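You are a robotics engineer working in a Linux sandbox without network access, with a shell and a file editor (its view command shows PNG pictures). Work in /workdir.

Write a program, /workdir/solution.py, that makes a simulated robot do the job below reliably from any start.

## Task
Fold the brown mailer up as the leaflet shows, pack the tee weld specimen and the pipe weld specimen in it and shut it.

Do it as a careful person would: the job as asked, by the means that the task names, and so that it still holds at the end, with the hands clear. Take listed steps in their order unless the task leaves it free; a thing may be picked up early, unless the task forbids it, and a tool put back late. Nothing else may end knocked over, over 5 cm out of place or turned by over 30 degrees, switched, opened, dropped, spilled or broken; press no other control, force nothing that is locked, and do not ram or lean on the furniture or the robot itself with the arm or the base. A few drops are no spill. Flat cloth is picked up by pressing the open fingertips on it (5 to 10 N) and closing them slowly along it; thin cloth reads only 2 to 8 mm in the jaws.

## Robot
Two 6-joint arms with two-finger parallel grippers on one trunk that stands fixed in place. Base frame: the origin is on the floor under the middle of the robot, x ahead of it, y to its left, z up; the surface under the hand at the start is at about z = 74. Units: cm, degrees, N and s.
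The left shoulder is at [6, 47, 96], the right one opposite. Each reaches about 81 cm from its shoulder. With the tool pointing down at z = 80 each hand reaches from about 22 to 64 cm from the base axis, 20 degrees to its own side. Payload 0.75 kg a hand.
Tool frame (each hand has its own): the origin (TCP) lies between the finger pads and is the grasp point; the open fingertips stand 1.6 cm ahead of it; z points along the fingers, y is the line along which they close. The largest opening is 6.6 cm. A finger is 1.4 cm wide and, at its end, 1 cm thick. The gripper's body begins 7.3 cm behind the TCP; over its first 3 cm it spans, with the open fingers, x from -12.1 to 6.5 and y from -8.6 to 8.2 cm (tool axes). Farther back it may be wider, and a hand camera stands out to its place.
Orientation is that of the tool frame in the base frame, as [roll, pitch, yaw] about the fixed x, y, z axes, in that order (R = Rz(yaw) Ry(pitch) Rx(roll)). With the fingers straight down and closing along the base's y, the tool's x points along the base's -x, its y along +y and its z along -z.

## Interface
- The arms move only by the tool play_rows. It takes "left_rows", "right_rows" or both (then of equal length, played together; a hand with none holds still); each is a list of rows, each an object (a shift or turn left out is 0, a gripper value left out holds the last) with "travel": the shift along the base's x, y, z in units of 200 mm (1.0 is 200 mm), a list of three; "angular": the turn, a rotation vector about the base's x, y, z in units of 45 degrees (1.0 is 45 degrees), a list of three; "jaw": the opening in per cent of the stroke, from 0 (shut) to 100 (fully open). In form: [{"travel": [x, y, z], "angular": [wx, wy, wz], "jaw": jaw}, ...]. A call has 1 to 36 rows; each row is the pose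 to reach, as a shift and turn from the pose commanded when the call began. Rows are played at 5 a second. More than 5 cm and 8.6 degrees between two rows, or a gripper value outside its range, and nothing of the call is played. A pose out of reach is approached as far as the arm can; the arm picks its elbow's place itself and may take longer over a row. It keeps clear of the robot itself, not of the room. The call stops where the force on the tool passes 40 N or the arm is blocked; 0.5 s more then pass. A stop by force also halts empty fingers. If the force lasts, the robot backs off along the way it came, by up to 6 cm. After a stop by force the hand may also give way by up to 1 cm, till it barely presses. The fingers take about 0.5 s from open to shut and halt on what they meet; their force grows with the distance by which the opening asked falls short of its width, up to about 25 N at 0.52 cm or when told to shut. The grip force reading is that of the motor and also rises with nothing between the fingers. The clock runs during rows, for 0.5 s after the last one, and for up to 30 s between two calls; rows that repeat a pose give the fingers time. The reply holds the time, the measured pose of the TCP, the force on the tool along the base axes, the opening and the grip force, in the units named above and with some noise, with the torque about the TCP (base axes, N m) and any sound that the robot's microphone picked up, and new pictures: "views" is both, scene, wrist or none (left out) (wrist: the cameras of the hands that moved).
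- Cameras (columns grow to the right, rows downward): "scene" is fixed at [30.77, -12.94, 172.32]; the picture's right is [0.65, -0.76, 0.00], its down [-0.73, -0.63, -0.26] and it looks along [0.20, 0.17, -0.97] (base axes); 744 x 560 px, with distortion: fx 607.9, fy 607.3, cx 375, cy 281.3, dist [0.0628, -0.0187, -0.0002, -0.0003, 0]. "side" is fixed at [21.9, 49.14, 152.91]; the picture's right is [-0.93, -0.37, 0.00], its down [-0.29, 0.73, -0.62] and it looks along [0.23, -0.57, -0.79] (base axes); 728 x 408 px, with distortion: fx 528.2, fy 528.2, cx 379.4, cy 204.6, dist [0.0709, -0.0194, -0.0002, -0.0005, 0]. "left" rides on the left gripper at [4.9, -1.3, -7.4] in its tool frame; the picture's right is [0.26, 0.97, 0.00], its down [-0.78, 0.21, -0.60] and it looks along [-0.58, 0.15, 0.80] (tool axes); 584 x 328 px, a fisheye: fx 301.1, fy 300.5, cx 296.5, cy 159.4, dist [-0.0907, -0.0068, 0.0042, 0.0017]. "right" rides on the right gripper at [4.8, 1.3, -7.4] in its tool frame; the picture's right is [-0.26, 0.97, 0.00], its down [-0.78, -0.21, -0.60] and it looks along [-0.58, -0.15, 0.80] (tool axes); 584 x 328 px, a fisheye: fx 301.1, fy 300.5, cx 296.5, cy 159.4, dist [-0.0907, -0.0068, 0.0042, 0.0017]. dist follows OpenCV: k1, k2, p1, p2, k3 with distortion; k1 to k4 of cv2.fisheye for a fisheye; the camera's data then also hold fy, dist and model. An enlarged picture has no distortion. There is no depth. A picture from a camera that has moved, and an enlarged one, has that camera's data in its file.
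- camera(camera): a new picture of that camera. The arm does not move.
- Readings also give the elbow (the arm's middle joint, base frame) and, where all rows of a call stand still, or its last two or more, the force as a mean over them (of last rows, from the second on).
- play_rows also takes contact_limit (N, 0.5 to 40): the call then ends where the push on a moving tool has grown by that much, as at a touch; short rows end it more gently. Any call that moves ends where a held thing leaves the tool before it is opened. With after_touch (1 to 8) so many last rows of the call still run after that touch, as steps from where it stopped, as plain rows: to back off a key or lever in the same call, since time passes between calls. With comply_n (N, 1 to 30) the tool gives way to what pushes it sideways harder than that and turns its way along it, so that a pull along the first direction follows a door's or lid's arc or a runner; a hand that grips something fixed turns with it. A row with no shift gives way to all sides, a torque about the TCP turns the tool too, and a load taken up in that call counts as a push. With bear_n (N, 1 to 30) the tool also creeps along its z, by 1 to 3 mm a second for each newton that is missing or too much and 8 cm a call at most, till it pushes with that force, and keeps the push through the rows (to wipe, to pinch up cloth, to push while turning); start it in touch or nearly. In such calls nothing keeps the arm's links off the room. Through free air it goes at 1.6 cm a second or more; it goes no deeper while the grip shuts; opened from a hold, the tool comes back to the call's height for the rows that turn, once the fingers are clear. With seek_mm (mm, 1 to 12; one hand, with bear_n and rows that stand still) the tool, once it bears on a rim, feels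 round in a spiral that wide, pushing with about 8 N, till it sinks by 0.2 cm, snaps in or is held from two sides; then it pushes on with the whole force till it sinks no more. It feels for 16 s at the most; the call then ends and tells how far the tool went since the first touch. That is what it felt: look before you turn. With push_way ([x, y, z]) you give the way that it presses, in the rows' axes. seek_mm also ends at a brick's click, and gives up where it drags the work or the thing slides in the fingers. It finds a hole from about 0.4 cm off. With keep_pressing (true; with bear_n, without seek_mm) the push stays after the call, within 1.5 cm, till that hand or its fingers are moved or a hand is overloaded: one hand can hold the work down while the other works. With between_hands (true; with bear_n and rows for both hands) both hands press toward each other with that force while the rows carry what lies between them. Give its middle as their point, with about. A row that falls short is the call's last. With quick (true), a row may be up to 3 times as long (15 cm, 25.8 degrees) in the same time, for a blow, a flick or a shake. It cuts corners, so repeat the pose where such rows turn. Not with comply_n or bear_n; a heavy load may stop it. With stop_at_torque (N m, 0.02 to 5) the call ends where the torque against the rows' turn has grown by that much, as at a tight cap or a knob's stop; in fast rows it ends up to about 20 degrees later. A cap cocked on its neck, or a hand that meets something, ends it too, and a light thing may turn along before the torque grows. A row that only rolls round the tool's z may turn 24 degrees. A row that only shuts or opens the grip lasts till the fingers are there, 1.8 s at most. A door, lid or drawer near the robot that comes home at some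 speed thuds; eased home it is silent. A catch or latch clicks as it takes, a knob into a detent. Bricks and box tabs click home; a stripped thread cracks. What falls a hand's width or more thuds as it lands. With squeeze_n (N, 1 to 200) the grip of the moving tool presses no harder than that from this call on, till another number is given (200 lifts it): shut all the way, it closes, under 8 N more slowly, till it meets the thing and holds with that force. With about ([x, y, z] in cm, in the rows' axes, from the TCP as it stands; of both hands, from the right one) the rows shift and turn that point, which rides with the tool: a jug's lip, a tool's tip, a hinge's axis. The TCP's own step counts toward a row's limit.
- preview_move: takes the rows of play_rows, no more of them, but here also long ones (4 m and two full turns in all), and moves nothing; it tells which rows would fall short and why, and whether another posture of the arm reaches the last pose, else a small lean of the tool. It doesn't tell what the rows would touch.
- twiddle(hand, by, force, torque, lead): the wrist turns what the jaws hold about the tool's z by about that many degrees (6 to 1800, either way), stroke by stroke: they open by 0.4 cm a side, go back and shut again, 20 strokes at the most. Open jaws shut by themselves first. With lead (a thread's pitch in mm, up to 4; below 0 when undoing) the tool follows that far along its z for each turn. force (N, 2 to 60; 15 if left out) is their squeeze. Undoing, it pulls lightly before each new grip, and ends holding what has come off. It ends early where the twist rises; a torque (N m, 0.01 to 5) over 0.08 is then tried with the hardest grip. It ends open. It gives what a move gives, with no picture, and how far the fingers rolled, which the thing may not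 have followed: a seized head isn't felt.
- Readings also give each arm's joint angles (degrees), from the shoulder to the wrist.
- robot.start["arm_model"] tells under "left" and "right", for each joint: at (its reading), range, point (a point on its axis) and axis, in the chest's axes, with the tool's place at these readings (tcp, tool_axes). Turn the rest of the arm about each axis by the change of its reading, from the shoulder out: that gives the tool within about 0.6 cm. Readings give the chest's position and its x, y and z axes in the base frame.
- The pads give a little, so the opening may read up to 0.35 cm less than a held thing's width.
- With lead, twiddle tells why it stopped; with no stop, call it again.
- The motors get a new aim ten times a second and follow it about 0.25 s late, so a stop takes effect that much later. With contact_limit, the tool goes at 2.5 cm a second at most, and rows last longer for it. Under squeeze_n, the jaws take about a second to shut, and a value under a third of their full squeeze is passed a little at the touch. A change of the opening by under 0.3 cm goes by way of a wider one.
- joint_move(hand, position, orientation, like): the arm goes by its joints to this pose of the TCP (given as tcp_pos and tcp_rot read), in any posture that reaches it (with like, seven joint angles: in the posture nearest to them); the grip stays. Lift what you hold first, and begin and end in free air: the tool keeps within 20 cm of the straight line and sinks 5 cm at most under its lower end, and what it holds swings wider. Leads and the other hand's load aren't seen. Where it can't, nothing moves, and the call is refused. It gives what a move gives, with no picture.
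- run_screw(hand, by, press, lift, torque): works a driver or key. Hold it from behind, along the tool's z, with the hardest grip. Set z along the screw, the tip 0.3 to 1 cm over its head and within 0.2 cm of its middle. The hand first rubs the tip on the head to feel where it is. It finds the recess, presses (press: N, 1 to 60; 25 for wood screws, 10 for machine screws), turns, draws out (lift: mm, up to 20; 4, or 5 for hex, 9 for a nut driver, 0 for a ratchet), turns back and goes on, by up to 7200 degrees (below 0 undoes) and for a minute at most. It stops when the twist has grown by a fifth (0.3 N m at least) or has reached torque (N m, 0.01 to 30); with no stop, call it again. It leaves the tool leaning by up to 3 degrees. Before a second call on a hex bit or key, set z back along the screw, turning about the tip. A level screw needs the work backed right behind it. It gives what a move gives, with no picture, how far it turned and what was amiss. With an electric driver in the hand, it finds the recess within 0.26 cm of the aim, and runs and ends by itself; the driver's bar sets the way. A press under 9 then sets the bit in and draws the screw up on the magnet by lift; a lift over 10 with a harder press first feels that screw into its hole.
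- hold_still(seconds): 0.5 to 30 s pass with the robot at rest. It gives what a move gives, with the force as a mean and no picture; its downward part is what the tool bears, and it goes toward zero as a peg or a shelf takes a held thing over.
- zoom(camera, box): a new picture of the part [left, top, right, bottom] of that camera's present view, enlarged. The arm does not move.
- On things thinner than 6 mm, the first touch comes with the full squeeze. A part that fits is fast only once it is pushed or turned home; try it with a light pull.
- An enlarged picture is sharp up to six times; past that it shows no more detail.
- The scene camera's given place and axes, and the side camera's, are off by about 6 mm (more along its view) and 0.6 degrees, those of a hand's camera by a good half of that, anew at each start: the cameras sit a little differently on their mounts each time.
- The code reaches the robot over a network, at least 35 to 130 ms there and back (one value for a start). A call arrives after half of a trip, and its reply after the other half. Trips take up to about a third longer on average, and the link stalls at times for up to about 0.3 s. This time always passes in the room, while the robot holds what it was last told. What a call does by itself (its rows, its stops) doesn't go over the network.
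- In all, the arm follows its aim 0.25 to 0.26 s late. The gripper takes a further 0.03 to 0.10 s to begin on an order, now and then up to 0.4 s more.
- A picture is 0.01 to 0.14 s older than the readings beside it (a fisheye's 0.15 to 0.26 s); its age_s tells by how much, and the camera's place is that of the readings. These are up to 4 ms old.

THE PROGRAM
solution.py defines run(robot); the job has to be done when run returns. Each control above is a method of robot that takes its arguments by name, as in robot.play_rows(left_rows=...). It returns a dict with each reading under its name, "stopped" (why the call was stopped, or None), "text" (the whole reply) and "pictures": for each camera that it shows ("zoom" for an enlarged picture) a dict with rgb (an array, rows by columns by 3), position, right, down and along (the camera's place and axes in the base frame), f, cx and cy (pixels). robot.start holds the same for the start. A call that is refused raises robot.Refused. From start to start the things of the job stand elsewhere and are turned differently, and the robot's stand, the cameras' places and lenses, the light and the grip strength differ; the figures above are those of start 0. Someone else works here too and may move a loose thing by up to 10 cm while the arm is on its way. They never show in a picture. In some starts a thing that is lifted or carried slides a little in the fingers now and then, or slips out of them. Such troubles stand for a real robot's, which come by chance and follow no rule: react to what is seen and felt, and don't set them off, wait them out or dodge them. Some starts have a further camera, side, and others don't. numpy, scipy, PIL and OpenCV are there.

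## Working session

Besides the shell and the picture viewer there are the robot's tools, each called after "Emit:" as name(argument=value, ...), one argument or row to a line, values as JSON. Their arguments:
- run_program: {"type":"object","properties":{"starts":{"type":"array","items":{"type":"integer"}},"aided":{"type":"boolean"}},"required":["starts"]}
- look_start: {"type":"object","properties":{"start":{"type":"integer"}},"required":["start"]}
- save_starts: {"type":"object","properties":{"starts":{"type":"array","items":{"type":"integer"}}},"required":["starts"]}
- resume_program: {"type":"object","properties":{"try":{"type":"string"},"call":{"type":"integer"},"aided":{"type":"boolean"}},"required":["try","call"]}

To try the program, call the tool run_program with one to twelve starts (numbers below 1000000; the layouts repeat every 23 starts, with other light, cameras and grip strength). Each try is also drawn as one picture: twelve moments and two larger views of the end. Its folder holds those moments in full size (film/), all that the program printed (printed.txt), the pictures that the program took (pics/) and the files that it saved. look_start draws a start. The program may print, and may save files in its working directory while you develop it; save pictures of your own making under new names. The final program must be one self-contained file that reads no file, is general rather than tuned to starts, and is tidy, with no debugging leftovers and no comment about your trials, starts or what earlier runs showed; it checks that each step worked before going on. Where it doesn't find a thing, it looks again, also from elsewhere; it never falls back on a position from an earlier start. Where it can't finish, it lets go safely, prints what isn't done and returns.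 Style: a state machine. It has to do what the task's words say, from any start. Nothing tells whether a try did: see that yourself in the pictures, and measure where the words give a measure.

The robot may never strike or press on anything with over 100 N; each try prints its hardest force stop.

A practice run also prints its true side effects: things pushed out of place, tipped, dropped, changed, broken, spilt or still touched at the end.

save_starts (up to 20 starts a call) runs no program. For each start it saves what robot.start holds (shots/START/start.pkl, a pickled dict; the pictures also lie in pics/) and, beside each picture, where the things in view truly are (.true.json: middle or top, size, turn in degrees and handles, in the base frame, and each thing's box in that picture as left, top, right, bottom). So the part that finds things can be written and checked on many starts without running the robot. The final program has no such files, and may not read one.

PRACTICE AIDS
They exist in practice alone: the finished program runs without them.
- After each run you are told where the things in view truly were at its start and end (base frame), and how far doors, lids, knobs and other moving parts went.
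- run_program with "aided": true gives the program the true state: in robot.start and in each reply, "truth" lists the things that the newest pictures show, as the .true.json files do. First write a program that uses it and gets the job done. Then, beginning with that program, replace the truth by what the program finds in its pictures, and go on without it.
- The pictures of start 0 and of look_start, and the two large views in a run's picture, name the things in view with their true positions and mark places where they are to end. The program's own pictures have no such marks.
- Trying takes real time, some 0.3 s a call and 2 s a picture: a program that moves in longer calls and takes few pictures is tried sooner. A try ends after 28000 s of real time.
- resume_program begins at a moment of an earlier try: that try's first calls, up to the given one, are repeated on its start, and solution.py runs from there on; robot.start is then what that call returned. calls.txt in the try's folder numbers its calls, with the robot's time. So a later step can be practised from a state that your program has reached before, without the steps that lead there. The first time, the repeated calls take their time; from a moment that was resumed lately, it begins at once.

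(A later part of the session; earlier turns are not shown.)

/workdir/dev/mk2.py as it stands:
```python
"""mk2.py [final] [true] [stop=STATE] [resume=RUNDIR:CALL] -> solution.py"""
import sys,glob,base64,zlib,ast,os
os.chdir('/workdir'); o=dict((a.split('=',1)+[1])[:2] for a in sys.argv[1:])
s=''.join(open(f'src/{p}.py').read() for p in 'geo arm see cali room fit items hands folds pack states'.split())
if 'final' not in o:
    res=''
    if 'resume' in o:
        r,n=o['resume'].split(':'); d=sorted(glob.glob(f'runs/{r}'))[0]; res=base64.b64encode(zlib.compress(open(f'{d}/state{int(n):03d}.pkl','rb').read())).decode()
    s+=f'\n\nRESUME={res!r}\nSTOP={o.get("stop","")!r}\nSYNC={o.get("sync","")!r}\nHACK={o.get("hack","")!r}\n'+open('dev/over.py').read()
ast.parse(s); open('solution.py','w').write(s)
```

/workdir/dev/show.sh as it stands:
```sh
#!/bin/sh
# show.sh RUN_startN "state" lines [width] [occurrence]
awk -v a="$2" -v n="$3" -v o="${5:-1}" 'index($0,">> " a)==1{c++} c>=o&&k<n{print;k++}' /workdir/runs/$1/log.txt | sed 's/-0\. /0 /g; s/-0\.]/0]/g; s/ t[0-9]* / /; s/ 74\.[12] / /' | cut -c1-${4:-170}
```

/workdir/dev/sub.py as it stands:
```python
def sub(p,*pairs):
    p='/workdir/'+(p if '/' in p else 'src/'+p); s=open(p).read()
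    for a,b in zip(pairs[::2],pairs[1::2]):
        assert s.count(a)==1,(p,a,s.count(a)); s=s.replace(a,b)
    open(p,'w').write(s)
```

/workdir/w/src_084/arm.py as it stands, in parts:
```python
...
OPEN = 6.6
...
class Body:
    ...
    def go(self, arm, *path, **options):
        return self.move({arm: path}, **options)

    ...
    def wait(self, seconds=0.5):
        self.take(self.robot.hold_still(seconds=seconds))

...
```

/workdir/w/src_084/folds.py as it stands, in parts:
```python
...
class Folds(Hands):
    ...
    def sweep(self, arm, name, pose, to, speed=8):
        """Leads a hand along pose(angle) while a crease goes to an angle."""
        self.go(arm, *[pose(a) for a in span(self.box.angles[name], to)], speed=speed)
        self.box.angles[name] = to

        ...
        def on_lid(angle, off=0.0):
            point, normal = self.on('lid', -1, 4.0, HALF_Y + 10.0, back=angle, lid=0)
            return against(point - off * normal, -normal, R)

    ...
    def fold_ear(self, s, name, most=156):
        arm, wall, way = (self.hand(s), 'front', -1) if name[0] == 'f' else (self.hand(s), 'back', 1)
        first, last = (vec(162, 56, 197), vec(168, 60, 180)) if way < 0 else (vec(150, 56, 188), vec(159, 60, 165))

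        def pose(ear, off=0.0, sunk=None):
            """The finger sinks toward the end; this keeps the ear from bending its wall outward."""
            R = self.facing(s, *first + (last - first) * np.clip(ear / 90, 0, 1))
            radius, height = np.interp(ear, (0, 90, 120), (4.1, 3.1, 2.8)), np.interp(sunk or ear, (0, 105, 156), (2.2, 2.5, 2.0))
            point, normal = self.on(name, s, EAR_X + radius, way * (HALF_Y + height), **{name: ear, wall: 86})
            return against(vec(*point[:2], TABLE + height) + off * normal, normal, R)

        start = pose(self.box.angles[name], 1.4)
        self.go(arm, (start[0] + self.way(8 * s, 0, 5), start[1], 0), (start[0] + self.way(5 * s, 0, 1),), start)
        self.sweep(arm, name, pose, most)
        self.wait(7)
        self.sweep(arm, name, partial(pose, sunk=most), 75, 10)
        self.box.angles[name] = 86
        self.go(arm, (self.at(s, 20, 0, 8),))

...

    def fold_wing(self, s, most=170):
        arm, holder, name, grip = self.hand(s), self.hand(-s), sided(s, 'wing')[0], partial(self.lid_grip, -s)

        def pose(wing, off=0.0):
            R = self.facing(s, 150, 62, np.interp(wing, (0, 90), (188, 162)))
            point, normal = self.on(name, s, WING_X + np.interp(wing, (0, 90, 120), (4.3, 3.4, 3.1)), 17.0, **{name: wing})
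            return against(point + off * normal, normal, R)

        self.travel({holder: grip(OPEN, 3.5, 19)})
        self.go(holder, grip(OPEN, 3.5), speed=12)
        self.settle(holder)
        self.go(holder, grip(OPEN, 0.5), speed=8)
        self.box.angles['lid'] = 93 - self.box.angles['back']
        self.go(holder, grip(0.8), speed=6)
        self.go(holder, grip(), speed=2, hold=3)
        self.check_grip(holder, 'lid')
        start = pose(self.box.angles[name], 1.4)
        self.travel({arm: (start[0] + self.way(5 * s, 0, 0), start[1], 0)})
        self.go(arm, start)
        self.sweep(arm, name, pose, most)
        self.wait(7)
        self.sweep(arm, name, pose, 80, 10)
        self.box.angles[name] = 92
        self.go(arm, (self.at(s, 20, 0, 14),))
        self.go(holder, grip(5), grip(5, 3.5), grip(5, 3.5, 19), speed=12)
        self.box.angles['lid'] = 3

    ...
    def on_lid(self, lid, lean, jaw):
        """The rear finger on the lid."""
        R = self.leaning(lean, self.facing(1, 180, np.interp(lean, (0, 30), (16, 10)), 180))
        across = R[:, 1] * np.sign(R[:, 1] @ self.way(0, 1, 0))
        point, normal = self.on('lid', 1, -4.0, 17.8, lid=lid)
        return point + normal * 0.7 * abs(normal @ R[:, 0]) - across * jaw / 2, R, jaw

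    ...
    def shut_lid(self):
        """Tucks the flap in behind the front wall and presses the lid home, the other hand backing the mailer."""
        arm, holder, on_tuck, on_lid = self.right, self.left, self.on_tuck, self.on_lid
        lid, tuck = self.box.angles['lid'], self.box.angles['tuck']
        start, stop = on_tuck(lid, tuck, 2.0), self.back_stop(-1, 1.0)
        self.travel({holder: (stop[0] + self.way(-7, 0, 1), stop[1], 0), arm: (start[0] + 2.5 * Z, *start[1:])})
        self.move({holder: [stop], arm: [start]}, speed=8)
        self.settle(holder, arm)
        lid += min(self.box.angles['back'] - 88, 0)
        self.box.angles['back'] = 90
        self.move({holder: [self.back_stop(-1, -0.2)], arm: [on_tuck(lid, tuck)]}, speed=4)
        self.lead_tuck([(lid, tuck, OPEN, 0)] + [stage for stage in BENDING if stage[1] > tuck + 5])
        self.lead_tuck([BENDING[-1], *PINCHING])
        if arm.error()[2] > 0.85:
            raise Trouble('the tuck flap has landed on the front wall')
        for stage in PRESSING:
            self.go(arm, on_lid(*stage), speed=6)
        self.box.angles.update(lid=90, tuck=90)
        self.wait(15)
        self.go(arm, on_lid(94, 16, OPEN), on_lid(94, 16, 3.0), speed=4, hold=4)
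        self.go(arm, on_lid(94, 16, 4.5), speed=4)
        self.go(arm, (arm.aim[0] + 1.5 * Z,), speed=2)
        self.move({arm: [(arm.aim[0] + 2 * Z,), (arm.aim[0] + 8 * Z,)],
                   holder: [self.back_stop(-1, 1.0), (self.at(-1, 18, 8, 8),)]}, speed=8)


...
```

```bash
cd /workdir && for r in 302 306 303; do dev/show.sh 084_start$r "shutting the lid" 20 200 | sed 's/tee([^)]*)//; s/pipe([^)]*)//' | grep -v travel; done; for r in 302 306 303 300; do grep -o "front=[0-9]*" runs/084_start$r/log.txt | tail -8 | tr '\n' ' '; echo; done
```

```text
>> shutting the lid #467 t988
  shut_lid #469 l[-7.3 7.2 4.1] e[0. -0.2 -0.1] g0.0 r[-3.9 4. 21.1] e[0.1 0. 0.2] g0.0 |
  shut_lid #474 l[-7.4 6.3 4.2] e[-0.1 0.2 -0.1] g0.0 r[-4.2 2.4 19.8] e[-0.2 0.1 0.4] g0.0 F19 |
  shut_lid #475 r[-4.1 0.6 13.9] e[-0.4 0 0.9] g6.2 | back=91 lid=20 tuck=103
  shut_lid #476 r[-4.5 -2.9 8.] e[-0.6 -0.6 0.6] g3.2 | box(37.1 0.0 -89 0)   lid=66 tuck=105
  shut_lid #477 r[-4.2 -2.9 8.3] e[-0.2 0.2 0.8] g4.0 | front=83 lid=64 tuck=99
  shut_lid #478 r[-4.3 -3.1 8.5] e[-0.3 0.4 0.9] g4.2 | lid=67
  shut_lid #479 r[-4.2 -4. 8.2] e[-0.2 0.9 1.2] g6.6 | box(36.5 0.0 -87 0)  
  shut_lid #480 r[-4.2 -4.4 6.4] e[-0.2 0.5 0.8] g6.6 | lid=82 tuck=94
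  shut_lid #481 r[-4.4 -4.4 5.3] e[-0.4 0.4 0.8] g6.6 | wingR=89 lid=91 tuck=88
  shut_lid #483 r[-4.5 -3.9 5.6] e[-0.5 -0.8 0.3] g3.0 | box(37.1 0.2 -88 0)  
  shut_lid #484 r[-4.2 -3.7 5.5] e[-0.2 0.1 0.4] g4.5 |
  shut_lid #485 r[-4.2 -3.8 6.9] e[-0.2 0. 0.3] g4.5 |
  shut_lid #486 r[-4.2 -3.8 15.] e[-0.2 0 0.4] g4.5 l[-18.1 8.1 7.9] e[-0.1 0.1 -0.1] g0.0 |
LOOK #491 q[0.79] (37.1 0.5 -88) lid=92 tuck=94 | err tuck+6
== DONE {'lid': 91.3, 'tuck': 88.1, 'front': 83.8, 'back': 91.3}
>> shutting the lid #503 t1065
  shut_lid #505 l[-7.3 7. 4.2] e[0 -0.2 -0.1] g0.0 r[-4.1 3.5 20.8] e[-0.1 0.1 0] g0.0 |
  shut_lid #510 l[-7.4 6.1 4.3] e[-0.1 0. 0.1] g0.0 r[-4. 2.5 19.6] e[0 0 0.1] g0.0 |
  shut_lid #511 r[-4. 0.4 13.7] e[-0.3 -0.2 0.6] g6.2 | lid=25 tuck=101
  shut_lid #512 r[-4.1 -2.4 7.9] e[-0.2 -0.2 0.5] g3.3 | lid=62 tuck=121 wingL=88
  shut_lid #513 r[-4.3 -3.1 8.2] e[-0.3 0. 0.7] g4.0 | tuck=101
  shut_lid #514 r[-4.2 -3.1 8.3] e[-0.2 0.4 0.6] g4.2 | lid=68 tuck=99 front=83
  shut_lid #515 r[-4.1 -4.1 7.9] e[-0.1 0.7 0.9] g6.6 | box(35.7 0.2 -88 0)  
  shut_lid #516 r[-4.1 -4.5 6.3] e[-0.1 0.4 0.6] g6.6 | lid=83 tuck=94
  shut_lid #517 r[-4.2 -4.4 5.3] e[-0.2 0.4 0.8] g6.6 | lid=91 tuck=88
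  shut_lid #519 r[-4.4 -3.9 5.3] e[-0.4 -0.9 0] g3.0 | box(36.5 0.6 -89 0)   front=85
  shut_lid #520 r[-4.1 -3.7 5.1] e[-0.1 0.1 0.] g4.6 |
  shut_lid #521 r[-4.2 -3.7 6.8] e[-0.2 0.1 0.1] g4.6 |
  shut_lid #522 r[-4.2 -3.8 14.7] e[-0.2 -0.1 0.1] g4.6 l[-18.1 8.2 8.2] e[-0.1 0.2 0.2] g0.0 |
LOOK #527 q[0.82] (36.2 0.4 -89) lid=92 tuck=120 | err tuck+32
== DONE {'lid': 91.3, 'tuck': 88.2, 'front': 84.8, 'back': 91.3}
>> shutting the lid #460 t991
  shut_lid #462 l[-7.3 7. 4.4] e[0 -0.2 0.2] g0.0 r[-4. 3.5 20.9] e[0 -0.1 0] g0.0 |
  shut_lid #465 l[-7.4 6.3 4.2] e[-0.1 0.3 0] g0.0 r[-4. 2.5 19.4] e[0 0.1 0.] g0.0 F18 |
  shut_lid #466 r[-4. 0.4 13.6] e[-0.3 -0.2 0.5] g6.2 | back=91 lid=26 tuck=104
  shut_lid #467 r[-4.3 -2.6 7.9] e[-0.5 -0.3 0.5] g3.3 | box(35.8 -0.3 -92 0)   lid=65 tuck=116
  shut_lid #468 r[-4. -2.7 8.] e[0 0.4 0.5] g4.0 | tuck=102
  shut_lid #469 r[-4.1 -3. 8.2] e[-0.1 0.5 0.5] g4.1 | front=83 lid=69 tuck=99 wingR=88
  shut_lid #470 r[-4.2 -4.1 7.8] e[-0.2 0.7 0.8] g6.6 | box(35.3 -0.3 -89 0)  
  shut_lid #471 r[-4.2 -4.4 6.1] e[-0.2 0.5 0.5] g6.6 | lid=85 tuck=93
  shut_lid #472 r[-4.3 -4.4 5.4] e[-0.3 0.4 0.9] g6.6 | lid=91 tuck=88
  shut_lid #474 r[-4.2 -3.5 5.4] e[-0.2 -0.4 0.] g3.0 | box(36.0 -0.1 -91 0)   front=89
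  shut_lid #475 r[-4.1 -3.7 5.2] e[-0.1 0. 0.1] g4.5 |
  shut_lid #476 r[-4. -3.7 6.5] e[0 0.1 -0.1] g4.5 |
  shut_lid #477 r[-4. -3.7 14.7] e[0 0.1 0.1] g4.5 l[-18. 8.3 8.] e[0 0.3 0.] g0.0 |
LOOK #482 q[0.79] (36.6 0.2 -90) lid=92 tuck=85 | err
== DONE {'lid': 91.5, 'tuck': 88.0, 'front': 89.2, 'back': 91.1}
front=91 front=91 front=89 front=86 front=88 front=89 front=87 front=83 
front=88 front=86 front=89 front=88 front=89 front=86 front=83 front=85 
front=86 front=89 front=90 front=87 front=89 front=87 front=83 front=89 
front=92 front=86 front=88 front=86 front=88 front=90 front=87 front=89 
```

```bash
cd /workdir && python3 - <<'E'
exec(open('dev/sub.py').read())
sub('folds.py', '''        self.go(arm, on_lid(94, 16, OPEN), on_lid(94, 16, 3.0), speed=4, hold=4)
''', '''        self.go(arm, on_lid(97, 16, OPEN), on_lid(97, 16, 2.5), speed=4, hold=4)       # sets the front wall upright
''', '''    def fold_wing(self, s, most=170):
        arm,''', '''    def fold_wing(self, s):
        """A wing that rests far inward would block the tuck flap, so it is bent no further than need be."""
        arm,''', '''        self.sweep(arm, name, pose, most)
        self.wait(7)
        self.sweep(arm, name, pose, 80, 10)''', '''        self.sweep(arm, name, pose, 170 if s > 0 else 166)
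        self.wait(7)
        self.sweep(arm, name, pose, 80, 10)''')
E
python3 dev/mk2.py resume=084_start302:467
```

```text
(no output)
```

Emit:
resume_program(
  try="084_start302",
  call=467,
  aided=true,
)

```text
start 302: the program ran to its end; ended at 1063 s after 31 calls; force stops 0; side effects: none; picture: runs/085_start302/film.png
truly, at the start (base frame, cm): brown mailer middle [29.4, -3.3, 74.1], turned -72.0 degrees; tee weld specimen middle [44.4, -31.8, 74.8], turned 138.0 degrees; brown mailer inside top [29.8, -3.2, 74.3], turned -72.0 degrees; pipe weld specimen middle [51.6, 13.6, 74.8], turned 30.0 degrees; brown mailer right inner wall middle [35.2, -21.2, 74.1], turned to -0.0 degrees (shut 90.0, open 0.0); brown mailer right wall top middle [34.2, -18.1, 74.1], turned to -0.0 degrees (shut 90.0, open 0.0); brown mailer right outer wall middle [33.2, -15.0, 74.1], turned to -0.0 degrees (shut 90.0, open 0.0); brown mailer right back ear middle [40.5, -11.6, 74.1], turned to 0.0 degrees (shut 90.0, open 0.0); brown mailer right front ear middle [25.3, -16.4, 74.1], turned to -0.0 degrees (shut 90.0, open 0.0); brown mailer right lid wing middle [47.9, -8.2, 74.1], turned to 0.0 degrees (shut 90.0, open 0.0); brown mailer back wall middle [37.2, -0.8, 74.1], turned to -0.0 degrees (shut 90.0, open 0.0); brown mailer left outer wall middle [25.7, 8.4, 74.1], turned to -0.0 degrees (shut 90.0, open 0.0); brown mailer left wall top middle [24.7, 11.5, 74.1], turned to -0.0 degrees (shut 90.0, open 0.0); brown mailer left inner wall middle [23.7, 14.6, 74.1], turned to -0.0 degrees (shut 90.0, open 0.0); brown mailer left back ear middle [33.6, 9.8, 74.1], turned to 0.0 degrees (shut 90.0, open 0.0); brown mailer front wall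 middle [21.8, -5.8, 74.1], turned to 0.0 degrees (shut 90.0, open 0.0)
truly, at the end (base frame, cm): brown mailer middle [33.6, 1.1, 74.1], turned -85.0 degrees; tee weld specimen middle [38.4, -1.2, 75.1], turned 88.0 degrees; brown mailer inside top [33.9, 1.1, 74.3], turned -85.0 degrees; pipe weld specimen middle [38.3, 4.9, 75.1], turned 13.0 degrees; brown mailer right inner wall middle [35.3, -17.6, 74.2], turned to -0.0 degrees (shut 90.0, open 0.0); brown mailer left inner wall middle [31.8, 19.8, 74.2], turned to 0.2 degrees (shut 90.0, open 0.0); brown mailer left wall top middle [32.1, 16.6, 74.2], turned to -0.1 degrees (shut 90.0, open 0.0); brown mailer right wall top middle [35.0, -14.5, 74.2], turned to 0.6 degrees (shut 90.0, open 0.0); brown mailer left outer wall middle [32.4, 13.3, 74.2], turned to 0.1 degrees (shut 90.0, open 0.0); brown mailer left back ear middle [40.4, 13.0, 74.2], turned to 0.1 degrees (shut 90.0, open 0.0); brown mailer right outer wall middle [34.7, -11.2, 74.2], turned to 0.0 degrees (shut 90.0, open 0.0); brown mailer right front ear middle [26.7, -10.9, 74.2], turned to 0.1 degrees (shut 90.0, open 0.0); brown mailer right back ear middle [42.5, -9.4, 74.2], turned to 0.0 degrees (shut 90.0, open 0.0); brown mailer left lid wing middle [48.6, 12.9, 74.2], turned to 0.1 degrees (shut 90.0, open 0.0); brown mailer left front ear middle [24.6, 11.5, 74.2], turned to 0.1 degrees (shut 90.0, open 0.0); brown mailer right lid wing middle [50.5, -7.6, 74.7], turned to 14.5 degrees (shut 90.0, open 0.0)
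truly, parts that move: brown mailer right inner wall turns from 90 (shut) to 0 (open) degrees: -0 at the start, -0 to -0 on the way, -0 at the end; brown mailer right wall top turns from 90 (shut) to 0 (open) degrees: -0 at the start, -0 to 0.7 on the way, 0.6 at the end; brown mailer right outer wall turns from 90 (shut) to 0 (open) degrees: -0 at the start, -0.1 to -0 on the way, 0 at the end; brown mailer right back ear turns from 90 (shut) to 0 (open) degrees: 0 at the start, 0 to 0 on the way, 0 at the end; brown mailer right front ear turns from 90 (shut) to 0 (open) degrees: -0 at the start, -0 to 0.1 on the way, 0.1 at the end; brown mailer right lid wing turns from 90 (shut) to 0 (open) degrees: 0 at the start, 0 to 39.3 on the way, 14.5 at the end; brown mailer back wall turns from 90 (shut) to 0 (open) degrees: -0 at the start, -0 to 0.1 on the way, 0 at the end; brown mailer left outer wall turns from 90 (shut) to 0 (open) degrees: -0 at the start, -0.1 to 0.1 on the way, 0.1 at the end
```

```bash
cd /workdir && grep -v "look.travel\|shut_lid.travel" runs/085_start302/log.txt | cut -c1-190 | sed 's/tee([^)]*)//; s/pipe([^)]*)//' | sed -n '4,40p'
```

```text
  shut_lid #475 t999 r[-3.4 0.7 12.7] e[0.3 0. -0.3] g6.2 |
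  shut_lid #476 t1005 r[-3.6 -2.3 7.1] e[0.3 -0. -0.3] g3.2 |
  shut_lid #477 t1007 r[-3.7 -3.2 7.1] e[0.3 -0.1 -0.4] g4.0 |
  shut_lid #478 t1009 r[-3.6 -3.6 7.2] e[0.4 -0.1 -0.4] g4.1 |
  shut_lid #479 t1010 r[-3.7 -4.9 6.6] e[0.3 -0.1 -0.4] g6.6 |
  shut_lid #480 t1011 r[-3.7 -5. 5.4] e[0.3 -0.1 -0.3] g6.6 |
  shut_lid #481 t1012 r[-3.7 -4.9 4.2] e[0.3 -0.1 -0.3] g6.6 |
  shut_lid #483 t1031 r[-3.7 -2.9 4.6] e[0.3 -0.1 -0.4] g2.5 |
  shut_lid #484 t1032 r[-3.7 -3.8 4.7] e[0.3 0. -0.4] g4.5 |
  shut_lid #485 t1033 r[-3.6 -3.8 6.2] e[0.4 -0. -0.4] g4.5 |
  shut_lid #486 t1036 r[-3.8 -3.8 14.1] e[0.2 -0. -0.5] g4.5 l[-18.2 8.1 8.] e[-0.2 0.1 -0.] g0.0 |
== GAVE UP the mailer is not seen clearly shutting the lid
  withdraw #497 t1061 l[-23.3 -0.5 31.3] e[0.1 -0. 0.1] g6.6 |
  withdraw #498 t1063 r[23.4 -0.4 31.2] e[0. 0. -0.] g6.6 |
```

```bash
cd /workdir; diff -r src w/src_084; cat src/pack.py
```

```text
diff -r src/folds.py w/src_084/folds.py
357,358c357
<     def fold_wing(self, s):
<         """A wing that rests far inward would block the tuck flap, so it is bent no further than need be."""
---
>     def fold_wing(self, s, most=170):
377c376
<         self.sweep(arm, name, pose, 170 if s > 0 else 166)
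---
>         self.sweep(arm, name, pose, most)
471c470
<         self.go(arm, on_lid(97, 16, OPEN), on_lid(97, 16, 2.5), speed=4, hold=4)       # sets the front wall upright
---
>         self.go(arm, on_lid(94, 16, OPEN), on_lid(94, 16, 3.0), speed=4, hold=4)


# ---------------------------------------------------------------- handling the specimens

SPECIMENS = ('tee', 'pipe')
LEAN = 16


class Packing(Folds):

    def __init__(self, robot):
        super().__init__(robot)
        self.items = {}
        self.unseen = []                            # places where a hand's camera has failed to show a specimen

    def on_floor(self, item):
        x, y, _ = np.abs(self.box.local(item.place))
        return x < 8 and y < 4.5

    def in_box(self, name):
        return self.on_floor(self.items[name])

    def hand_view(self, arm):
        self.wait(0.7)
        return Shot(arm, self.picture(arm.name)).view

    def look_inside(self, arm):
        """Looks for the specimens on the mailer's floor; returns the names of those that lie there."""
        self.travel({arm: (self.at(1, 0, -3, 10), self.box.R @ tool(270, 26, 90), OPEN)})
        view = self.hand_view(arm)
        found = [find_item(view, name, self.box.origin, 8, True) for name in SPECIMENS]
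        found = {item.name: item for item in found if item.merit > 0 and self.on_floor(item)}
        self.items.update(found)
        return list(found)

    def find_items(self, names):
        """Looks for specimens with the scene camera, moving the arms aside to one place after another."""
        best = {name: Item(name, 0, 0, merit=-1) for name in names}
        for which in range(len(PARKING)):
            self.travel({arm: self.park_pose(arm, which) for arm in self.arms.values()})
            last = [self.items[name].place for name in names if name in self.items]
            for middle in last + [vec(48, -27, TABLE), vec(48, 27, TABLE)]:
                view = self.overhead(middle, 30)
                for on_card in (False, True)[:1 + (which > 0)]:
                    for name in [name for name in names if best[name].merit <= 0]:
                        best[name] = max(best[name], find_item(view, name, middle, 36, on_card), key=merit)
                if min(map(merit, best.values())) > 0:
                    return self.items.update(best)
        least = min(best.values(), key=merit)
        if least.merit < -0.12:
            raise Trouble('the %s specimen was not found' % least.name)
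        self.items.update(best)

    def close_look(self, arm, item):
        """The specimen as the hand's camera sees it; where it was expected, a weak match will do.

        If the scene camera has found it again where the hand's camera showed nothing, that place is taken.
        """
        view = self.hand_view(arm)
        for radius, on_card in ((4, False), (12, False), (12, True)):
            seen = find_item(view, item.name, item.place, radius, on_card)
            if seen.merit > (-0.25 if np.linalg.norm(seen.place - item.place) < 0.8 else -0.05):
                return seen
        return item if gaps([item.place], self.unseen)[0] < 1 else None

    def grip_for(self, item):
        """The best way to take a specimen: the arm, its pose, its tilt and the width to be held."""
        others = [other.place + Z for other in self.items.values() if other.name != item.name]
        leaflet = self.table.leaflet[gaps(self.table.leaflet, [item.place]) < 22]
        leaflet = [p + vec(0.5 * h - 3.5, 0, h) for p in leaflet[::3] for h in (2, 8, 14)]
        for arm in sorted(self.arms.values(), key=lambda arm: arm.side * (self.box.y - item.y)):
            points, ways = np.vstack([self.obstacles(arm), *others, *leaflet]), []
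            for tilt in (LEAN, 0, -16, 32, -32, 42):
                for point, spin, width in item.grips():
                    R = tool(spin, tilt, spin + 180)
                    tip = point + (0.2 + clearance(R, 0)) * Z + 0.5 * R[:, 2] * (1, 1, 0)
                    qs = [arm.solve(tip + h * Z, R, HOME, 6) for h in (0, 9)]
                    if all(q is not None and q[4] > 20 for q in qs):
                        room = min(room_around(tip + h * Z, R, OPEN, points) for h in (0, 4.5, 9))
                        worth = 40 * min(room, 2) - abs(tilt - LEAN) - 2 * width - 0.1 * abs(qs[0][5] + 120 * arm.side)
                        ways.append((worth, arm, tip, R, tilt, width))
            if ways:
                return max(ways, key=lambda way: way[0])[1:]
        raise Trouble('the %s specimen is out of reach' % item.name)

    def hover(self, name):
        """Brings a hand over a specimen, looking at it on the way down; returns the grip, or None if it has moved."""
        item = self.items[name]
        arm, tip, R, tilt, width = self.grip_for(item)
        self.travel({arm: (tip + 9 * Z, R, OPEN)})
        for _ in range(2):
            seen = self.close_look(arm, item)
            self.items[name] = seen or item
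            if not seen or np.linalg.norm(seen.place - item.place) > 1.5 or abs(wrap(seen.yaw - item.yaw)) > 12:
                self.go(arm, (vec(*arm.aim[0][:2], tip[2] + 9),), speed=10)
                return None
            turn = rot(Z, wrap(seen.yaw - item.yaw))
            item, tip, R = seen, seen.place + turn @ (tip - item.place), turn @ R
            self.go(arm, (tip + 4 * Z, R), speed=10)
        self.settle(arm)
        return arm, tip, R, tilt, width

    def pick(self, name):
        """Takes a specimen off the table."""
        grip = self.hover(name) or self.hover(name) or self.hover(name)
        if not grip:
            self.unseen.append(self.items[name].place)
            raise Trouble('the %s specimen is not where it was seen' % name)
        arm, tip, R, tilt, width = grip
        self.go(arm, (tip,), speed=5)
        self.go(arm, (None, None, 0), speed=8, hold=3, squeeze_n=200)
        if not width - 0.7 < arm.gap < width + 0.9:
            raise Trouble('the %s specimen is not in the fingers' % name)
        self.go(arm, (tip + 3 * Z,), speed=6, carrying=True)
        return arm, tip, R, tilt

    def let_go(self, arm):
        self.go(arm, (None, None, min(arm.gap + 1.2, OPEN)), speed=4, hold=2)

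    def stow(self, name):
        """Sets a specimen down at the nearest free spot that is in easy reach."""
        arm, tip, R, _ = self.pick(name)
        item, spots = self.items[name], self.table.bare
        reach = gaps(spots, arm.points[1:2])
        room = np.minimum(gaps(spots, self.table.in_use(self.box)) - 7, gaps(spots, self.table.leaflet) - 12)
        room = np.minimum(room, gaps(spots, self.table.barred) - 4)
        room = np.minimum(room, gaps(spots, [other.place for other in self.items.values() if other is not item]) - 10)
        cost = 10 * np.maximum(-room, 0) + 10 * np.maximum(np.abs(reach - 45) - 7, 0) + gaps(spots, [item.place])
        for spot in spots[np.argsort(cost)[:40]]:
            for yaw in (0, 30, -30, 60, -60):
                there = spot + rot(Z, yaw) @ (tip - item.place), rot(Z, yaw) @ R
                if all(arm.solve(there[0] + h * Z, there[1], margin=6) is not None for h in (0, 8)):
                    self.go(arm, (there[0] + 3 * Z, there[1]), (there[0] + 0.25 * Z,), speed=8, carrying=True)
                    self.items[name] = Item(name, *spot[:2], item.yaw + yaw)
                    self.let_go(arm)
                    self.rise(arm, by=8)
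                    self.travel({arm: self.park_pose(arm)})
                    return
        self.go(arm, (tip,), speed=6)
        raise Trouble('there is no spot for the %s specimen' % name)

    def pack(self, name):
        """Lays a specimen on the mailer's floor, beside the other one."""
        arm, _, _, tilt = self.pick(name)
        packed = [self.box.local(self.items[other].place)[0] for other in SPECIMENS if other != name and self.in_box(other)]
        s = -np.sign(packed[0]) if packed else -arm.side
        R = self.box.R @ tool(270, LEAN, 90)
        tip = self.at(s, 3.2, 0.2, CARD + 0.3 + clearance(R, 0) + 2.3 * sind(abs(LEAN - tilt)))
        self.go(arm, (arm.aim[0] + 4.5 * Z,), speed=8, carrying=True)
        self.travel({arm: (tip + self.way(0, -1.5, 7.5), R)}, carrying=True)
        self.settle(arm)
        self.go(arm, (tip + self.way(0, -0.5, 3),), (tip,), speed=6, carrying=True)
        self.let_go(arm)
        self.go(arm, (tip + self.way(0, -2, 9),), speed=10)
        self.look_inside(arm)
```

```bash
cd /workdir && dev/show.sh 084_start307 "packing the tee specimen" 14 200; grep -n "making room" -A14 runs/084_start307/log.txt | cut -c1-170 | head -48
```

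```text
>> packing the tee specimen #412 t870
   grip tee right tilt 16 width 0.8
  hover.travel #413 r[51.4 8.6 9.6] e[0.1 0 0.2] g6.6 |
CLOSE #415 tee(43.8 -51.9 20) m0.09 err(0.6 0.6 -0)
  hover #416 r[51.2 8.4 4.5] e[0.1 0. 0.1] g6.6 | tee(45.0 -46.7 74.8 20 0)
CLOSE #418 err(9 9 9) none
  hover #419 r[51.3 8.3 9.3] e[0.1 -0.1 -0.1] g6.6 | tee(45.3 -44.7 74.8 21 0)
   grip tee right tilt 16 width 0.8
  hover.travel #420 r[51.3 8.3 9.4] e[0.1 -0.1 0] g6.6 |
CLOSE #422 err(9 9 9) none
  hover #423 r[51.3 8.4 9.5] e[0.2 0 0.1] g6.6 |
   grip tee right tilt 16 width 0.8
  hover.travel #424 r[51.3 8.4 9.6] e[0.2 0. 0.2] g6.6 |
CLOSE #426 err(9 9 9) none
9:>> making room #75 t108
10-   grip tee right tilt 16 width 0.8
11-  hover.travel #76 t112 r[8.5 29. 9.4] e[0. -0.1 0.] g6.6 |
12-CLOSE #78 tee(39.6 -31.9 20) m0.14 err(0.2 0.3 1)
13-  hover #79 t115 r[8.2 29.1 4.6] e[-0.3 0.1 0.3] g6.6 |
14-CLOSE #81 tee(39.6 -31.9 20) m0.07 err(0.2 0.3 1)
15-  hover #82 t117 r[8.3 29.1 4.6] e[-0.2 0.1 0.2] g6.6 |
16-  pick #85 t121 r[8.6 29.1 0.5] e[0.1 0. 0.1] g6.6 |
17-  pick #86 t123 r[8.6 29.1 0.5] e[0.1 0.1 0.1] g0.7 |
18-  pick #87 t125 r[8.7 29. 3.2] e[0.2 -0.1 -0.2] g0.9 | tee(39.3 -30.7 75.2 20 13)
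19-!! #88 stopped in row 3 (right hand): the held thing left the tool; the commanded pose is now the []
20-  stow #89 t127 r[8.6 30.3 3.4] e[0.1 0. -0.] g0.0 | tee(39.3 -30.6 74.8 20 0)
21-!! trouble: stopped in row 3 (right hand): the held thing left the tool; the commanded pose is now the measured  @ ['clear', 'stow']
22-  withdraw #90 t129 r[8.4 32.6 12.8] e[-0. 0. -0.2] g2.0 |
23-  withdraw #91 t132 l[-5.6 -39.7 27.9] e[-0. -0.2 -0.1] g6.6 |
--
28:!! not reached: making room
29:>> making room #99 t143
30-   grip tee right tilt 16 width 0.8
31-  hover.travel #100 t147 r[8.7 27.6 9.5] e[0. 0. 0.1] g6.4 |
32-CLOSE #102 tee(39.0 -30.6 20) m0.14 err(0.2 0.3 1)
33-  hover #103 t150 r[8.5 27.7 4.7] e[-0.2 0.1 0.3] g6.4 |
34-CLOSE #105 tee(39.0 -30.8 20) m0.08 err(0.2 0.2 1)
35-  hover #106 t153 r[8.6 27.7 4.6] e[-0.2 -0. 0.2] g6.4 |
36-  pick #109 t156 r[8.7 27.8 0.4] e[-0. 0.1 0.] g6.4 |
37-  pick #110 t159 r[8.8 27.9 0.3] e[0.1 0.2 -0.1] g0.7 | tee(39.2 -30.9 74.8 20 0)
38-  pick #111 t160 r[8.9 27.8 3.2] e[0.2 0.1 -0.2] g0.7 | tee(39.1 -30.8 77.7 20 0)
39-  stow #112 t164 r[11.3 49.3 0.5] e[0.3 -0.1 -0.2] g0.7 | tee(44.0 -52.1 75.0 20 1)
40-  let_go #113 t166 r[11.3 49.3 0.4] e[0.3 -0.1 -0.2] g1.9 |
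41-  stow.rise #114 t167 r[11.1 49.5 8.5] e[0.1 0.1 -0.1] g1.9 |
42-  stow.travel #115 t170 r[19.4 32.3 18.1] e[-0.2 0. 0.1] g6.6 |
43:!! not reached: making room
44:>> making room #115 t170
45-   grip pipe left tilt 42 width 4.2
46-  hover.travel #116 t180 l[-36.6 -8.1 9.5] e[0. -0.2 -0.2] g6.6 |
47-CLOSE #118 pipe(69.7 18.4 0) m0.16 err(0.1 0.2 0)
48-  hover #119 t183 l[-36.7 -7.9 4.5] e[0. -0.1 -0.1] g6.6 F18 |
49-CLOSE #121 pipe(69.7 18.5 0) m0.17 err(0.1 0.3 0)
50-  hover #122 t185 l[-36.8 -7.8 4.6] e[0. -0. -0.1] g6.6 F22 |
51-  pick #125 t189 l[-36.9 -7.8 0.6] e[-0.1 -0. -0.] g6.6 F18 |
52-  pick #126 t191 l[-37. -7.8 0.7] e[-0.2 0.1 0.] g4.1 |
53-  pick #127 t193 l[-36.9 -8. 3.4] e[-0.1 -0.1 -0.2] g4.1 F22 | pipe(69.4 19.3 77.6 9 1)
54-  stow #128 t196 l[-21.8 -18. 1.] e[-0.1 -0.1 0.1] g4.1 | pipe(51.7 23.5 75.2 9 1)
55-  let_go #129 t199 l[-21.8 -18. 1.] e[-0.1 -0.1 0.1] g5.3 | pipe(51.8 23.6 74.8 9 0)
56-  stow.rise #130 t201 l[-21.8 -18. 9.] e[-0.1 -0.1 0.] g5.3 |
57-  stow.travel #131 t208 l[-5.8 -39.5 18.2] e[-0.2 0. 0.2] g6.6 |
58->> squaring the blank #131 t208
```

```bash
cd /workdir && ls && wc -l src/* && diff -r src w/src_084
```

```text
dev
pics
runs
shots
solution.py
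src
start0
w
   291 src/arm.py
    66 src/cali.py
   184 src/fit.py
   482 src/folds.py
   224 src/geo.py
   205 src/hands.py
   129 src/items.py
   155 src/pack.py
    54 src/room.py
   143 src/see.py
   175 src/states.py
  2108 total
diff -r src/folds.py w/src_084/folds.py
357,358c357
<     def fold_wing(self, s):
<         """A wing that rests far inward would block the tuck flap, so it is bent no further than need be."""
---
>     def fold_wing(self, s, most=170):
377c376
<         self.sweep(arm, name, pose, 170 if s > 0 else 166)
---
>         self.sweep(arm, name, pose, most)
471c470
<         self.go(arm, on_lid(97, 16, OPEN), on_lid(97, 16, 2.5), speed=4, hold=4)       # sets the front wall upright
---
>         self.go(arm, on_lid(94, 16, OPEN), on_lid(94, 16, 3.0), speed=4, hold=4)
```

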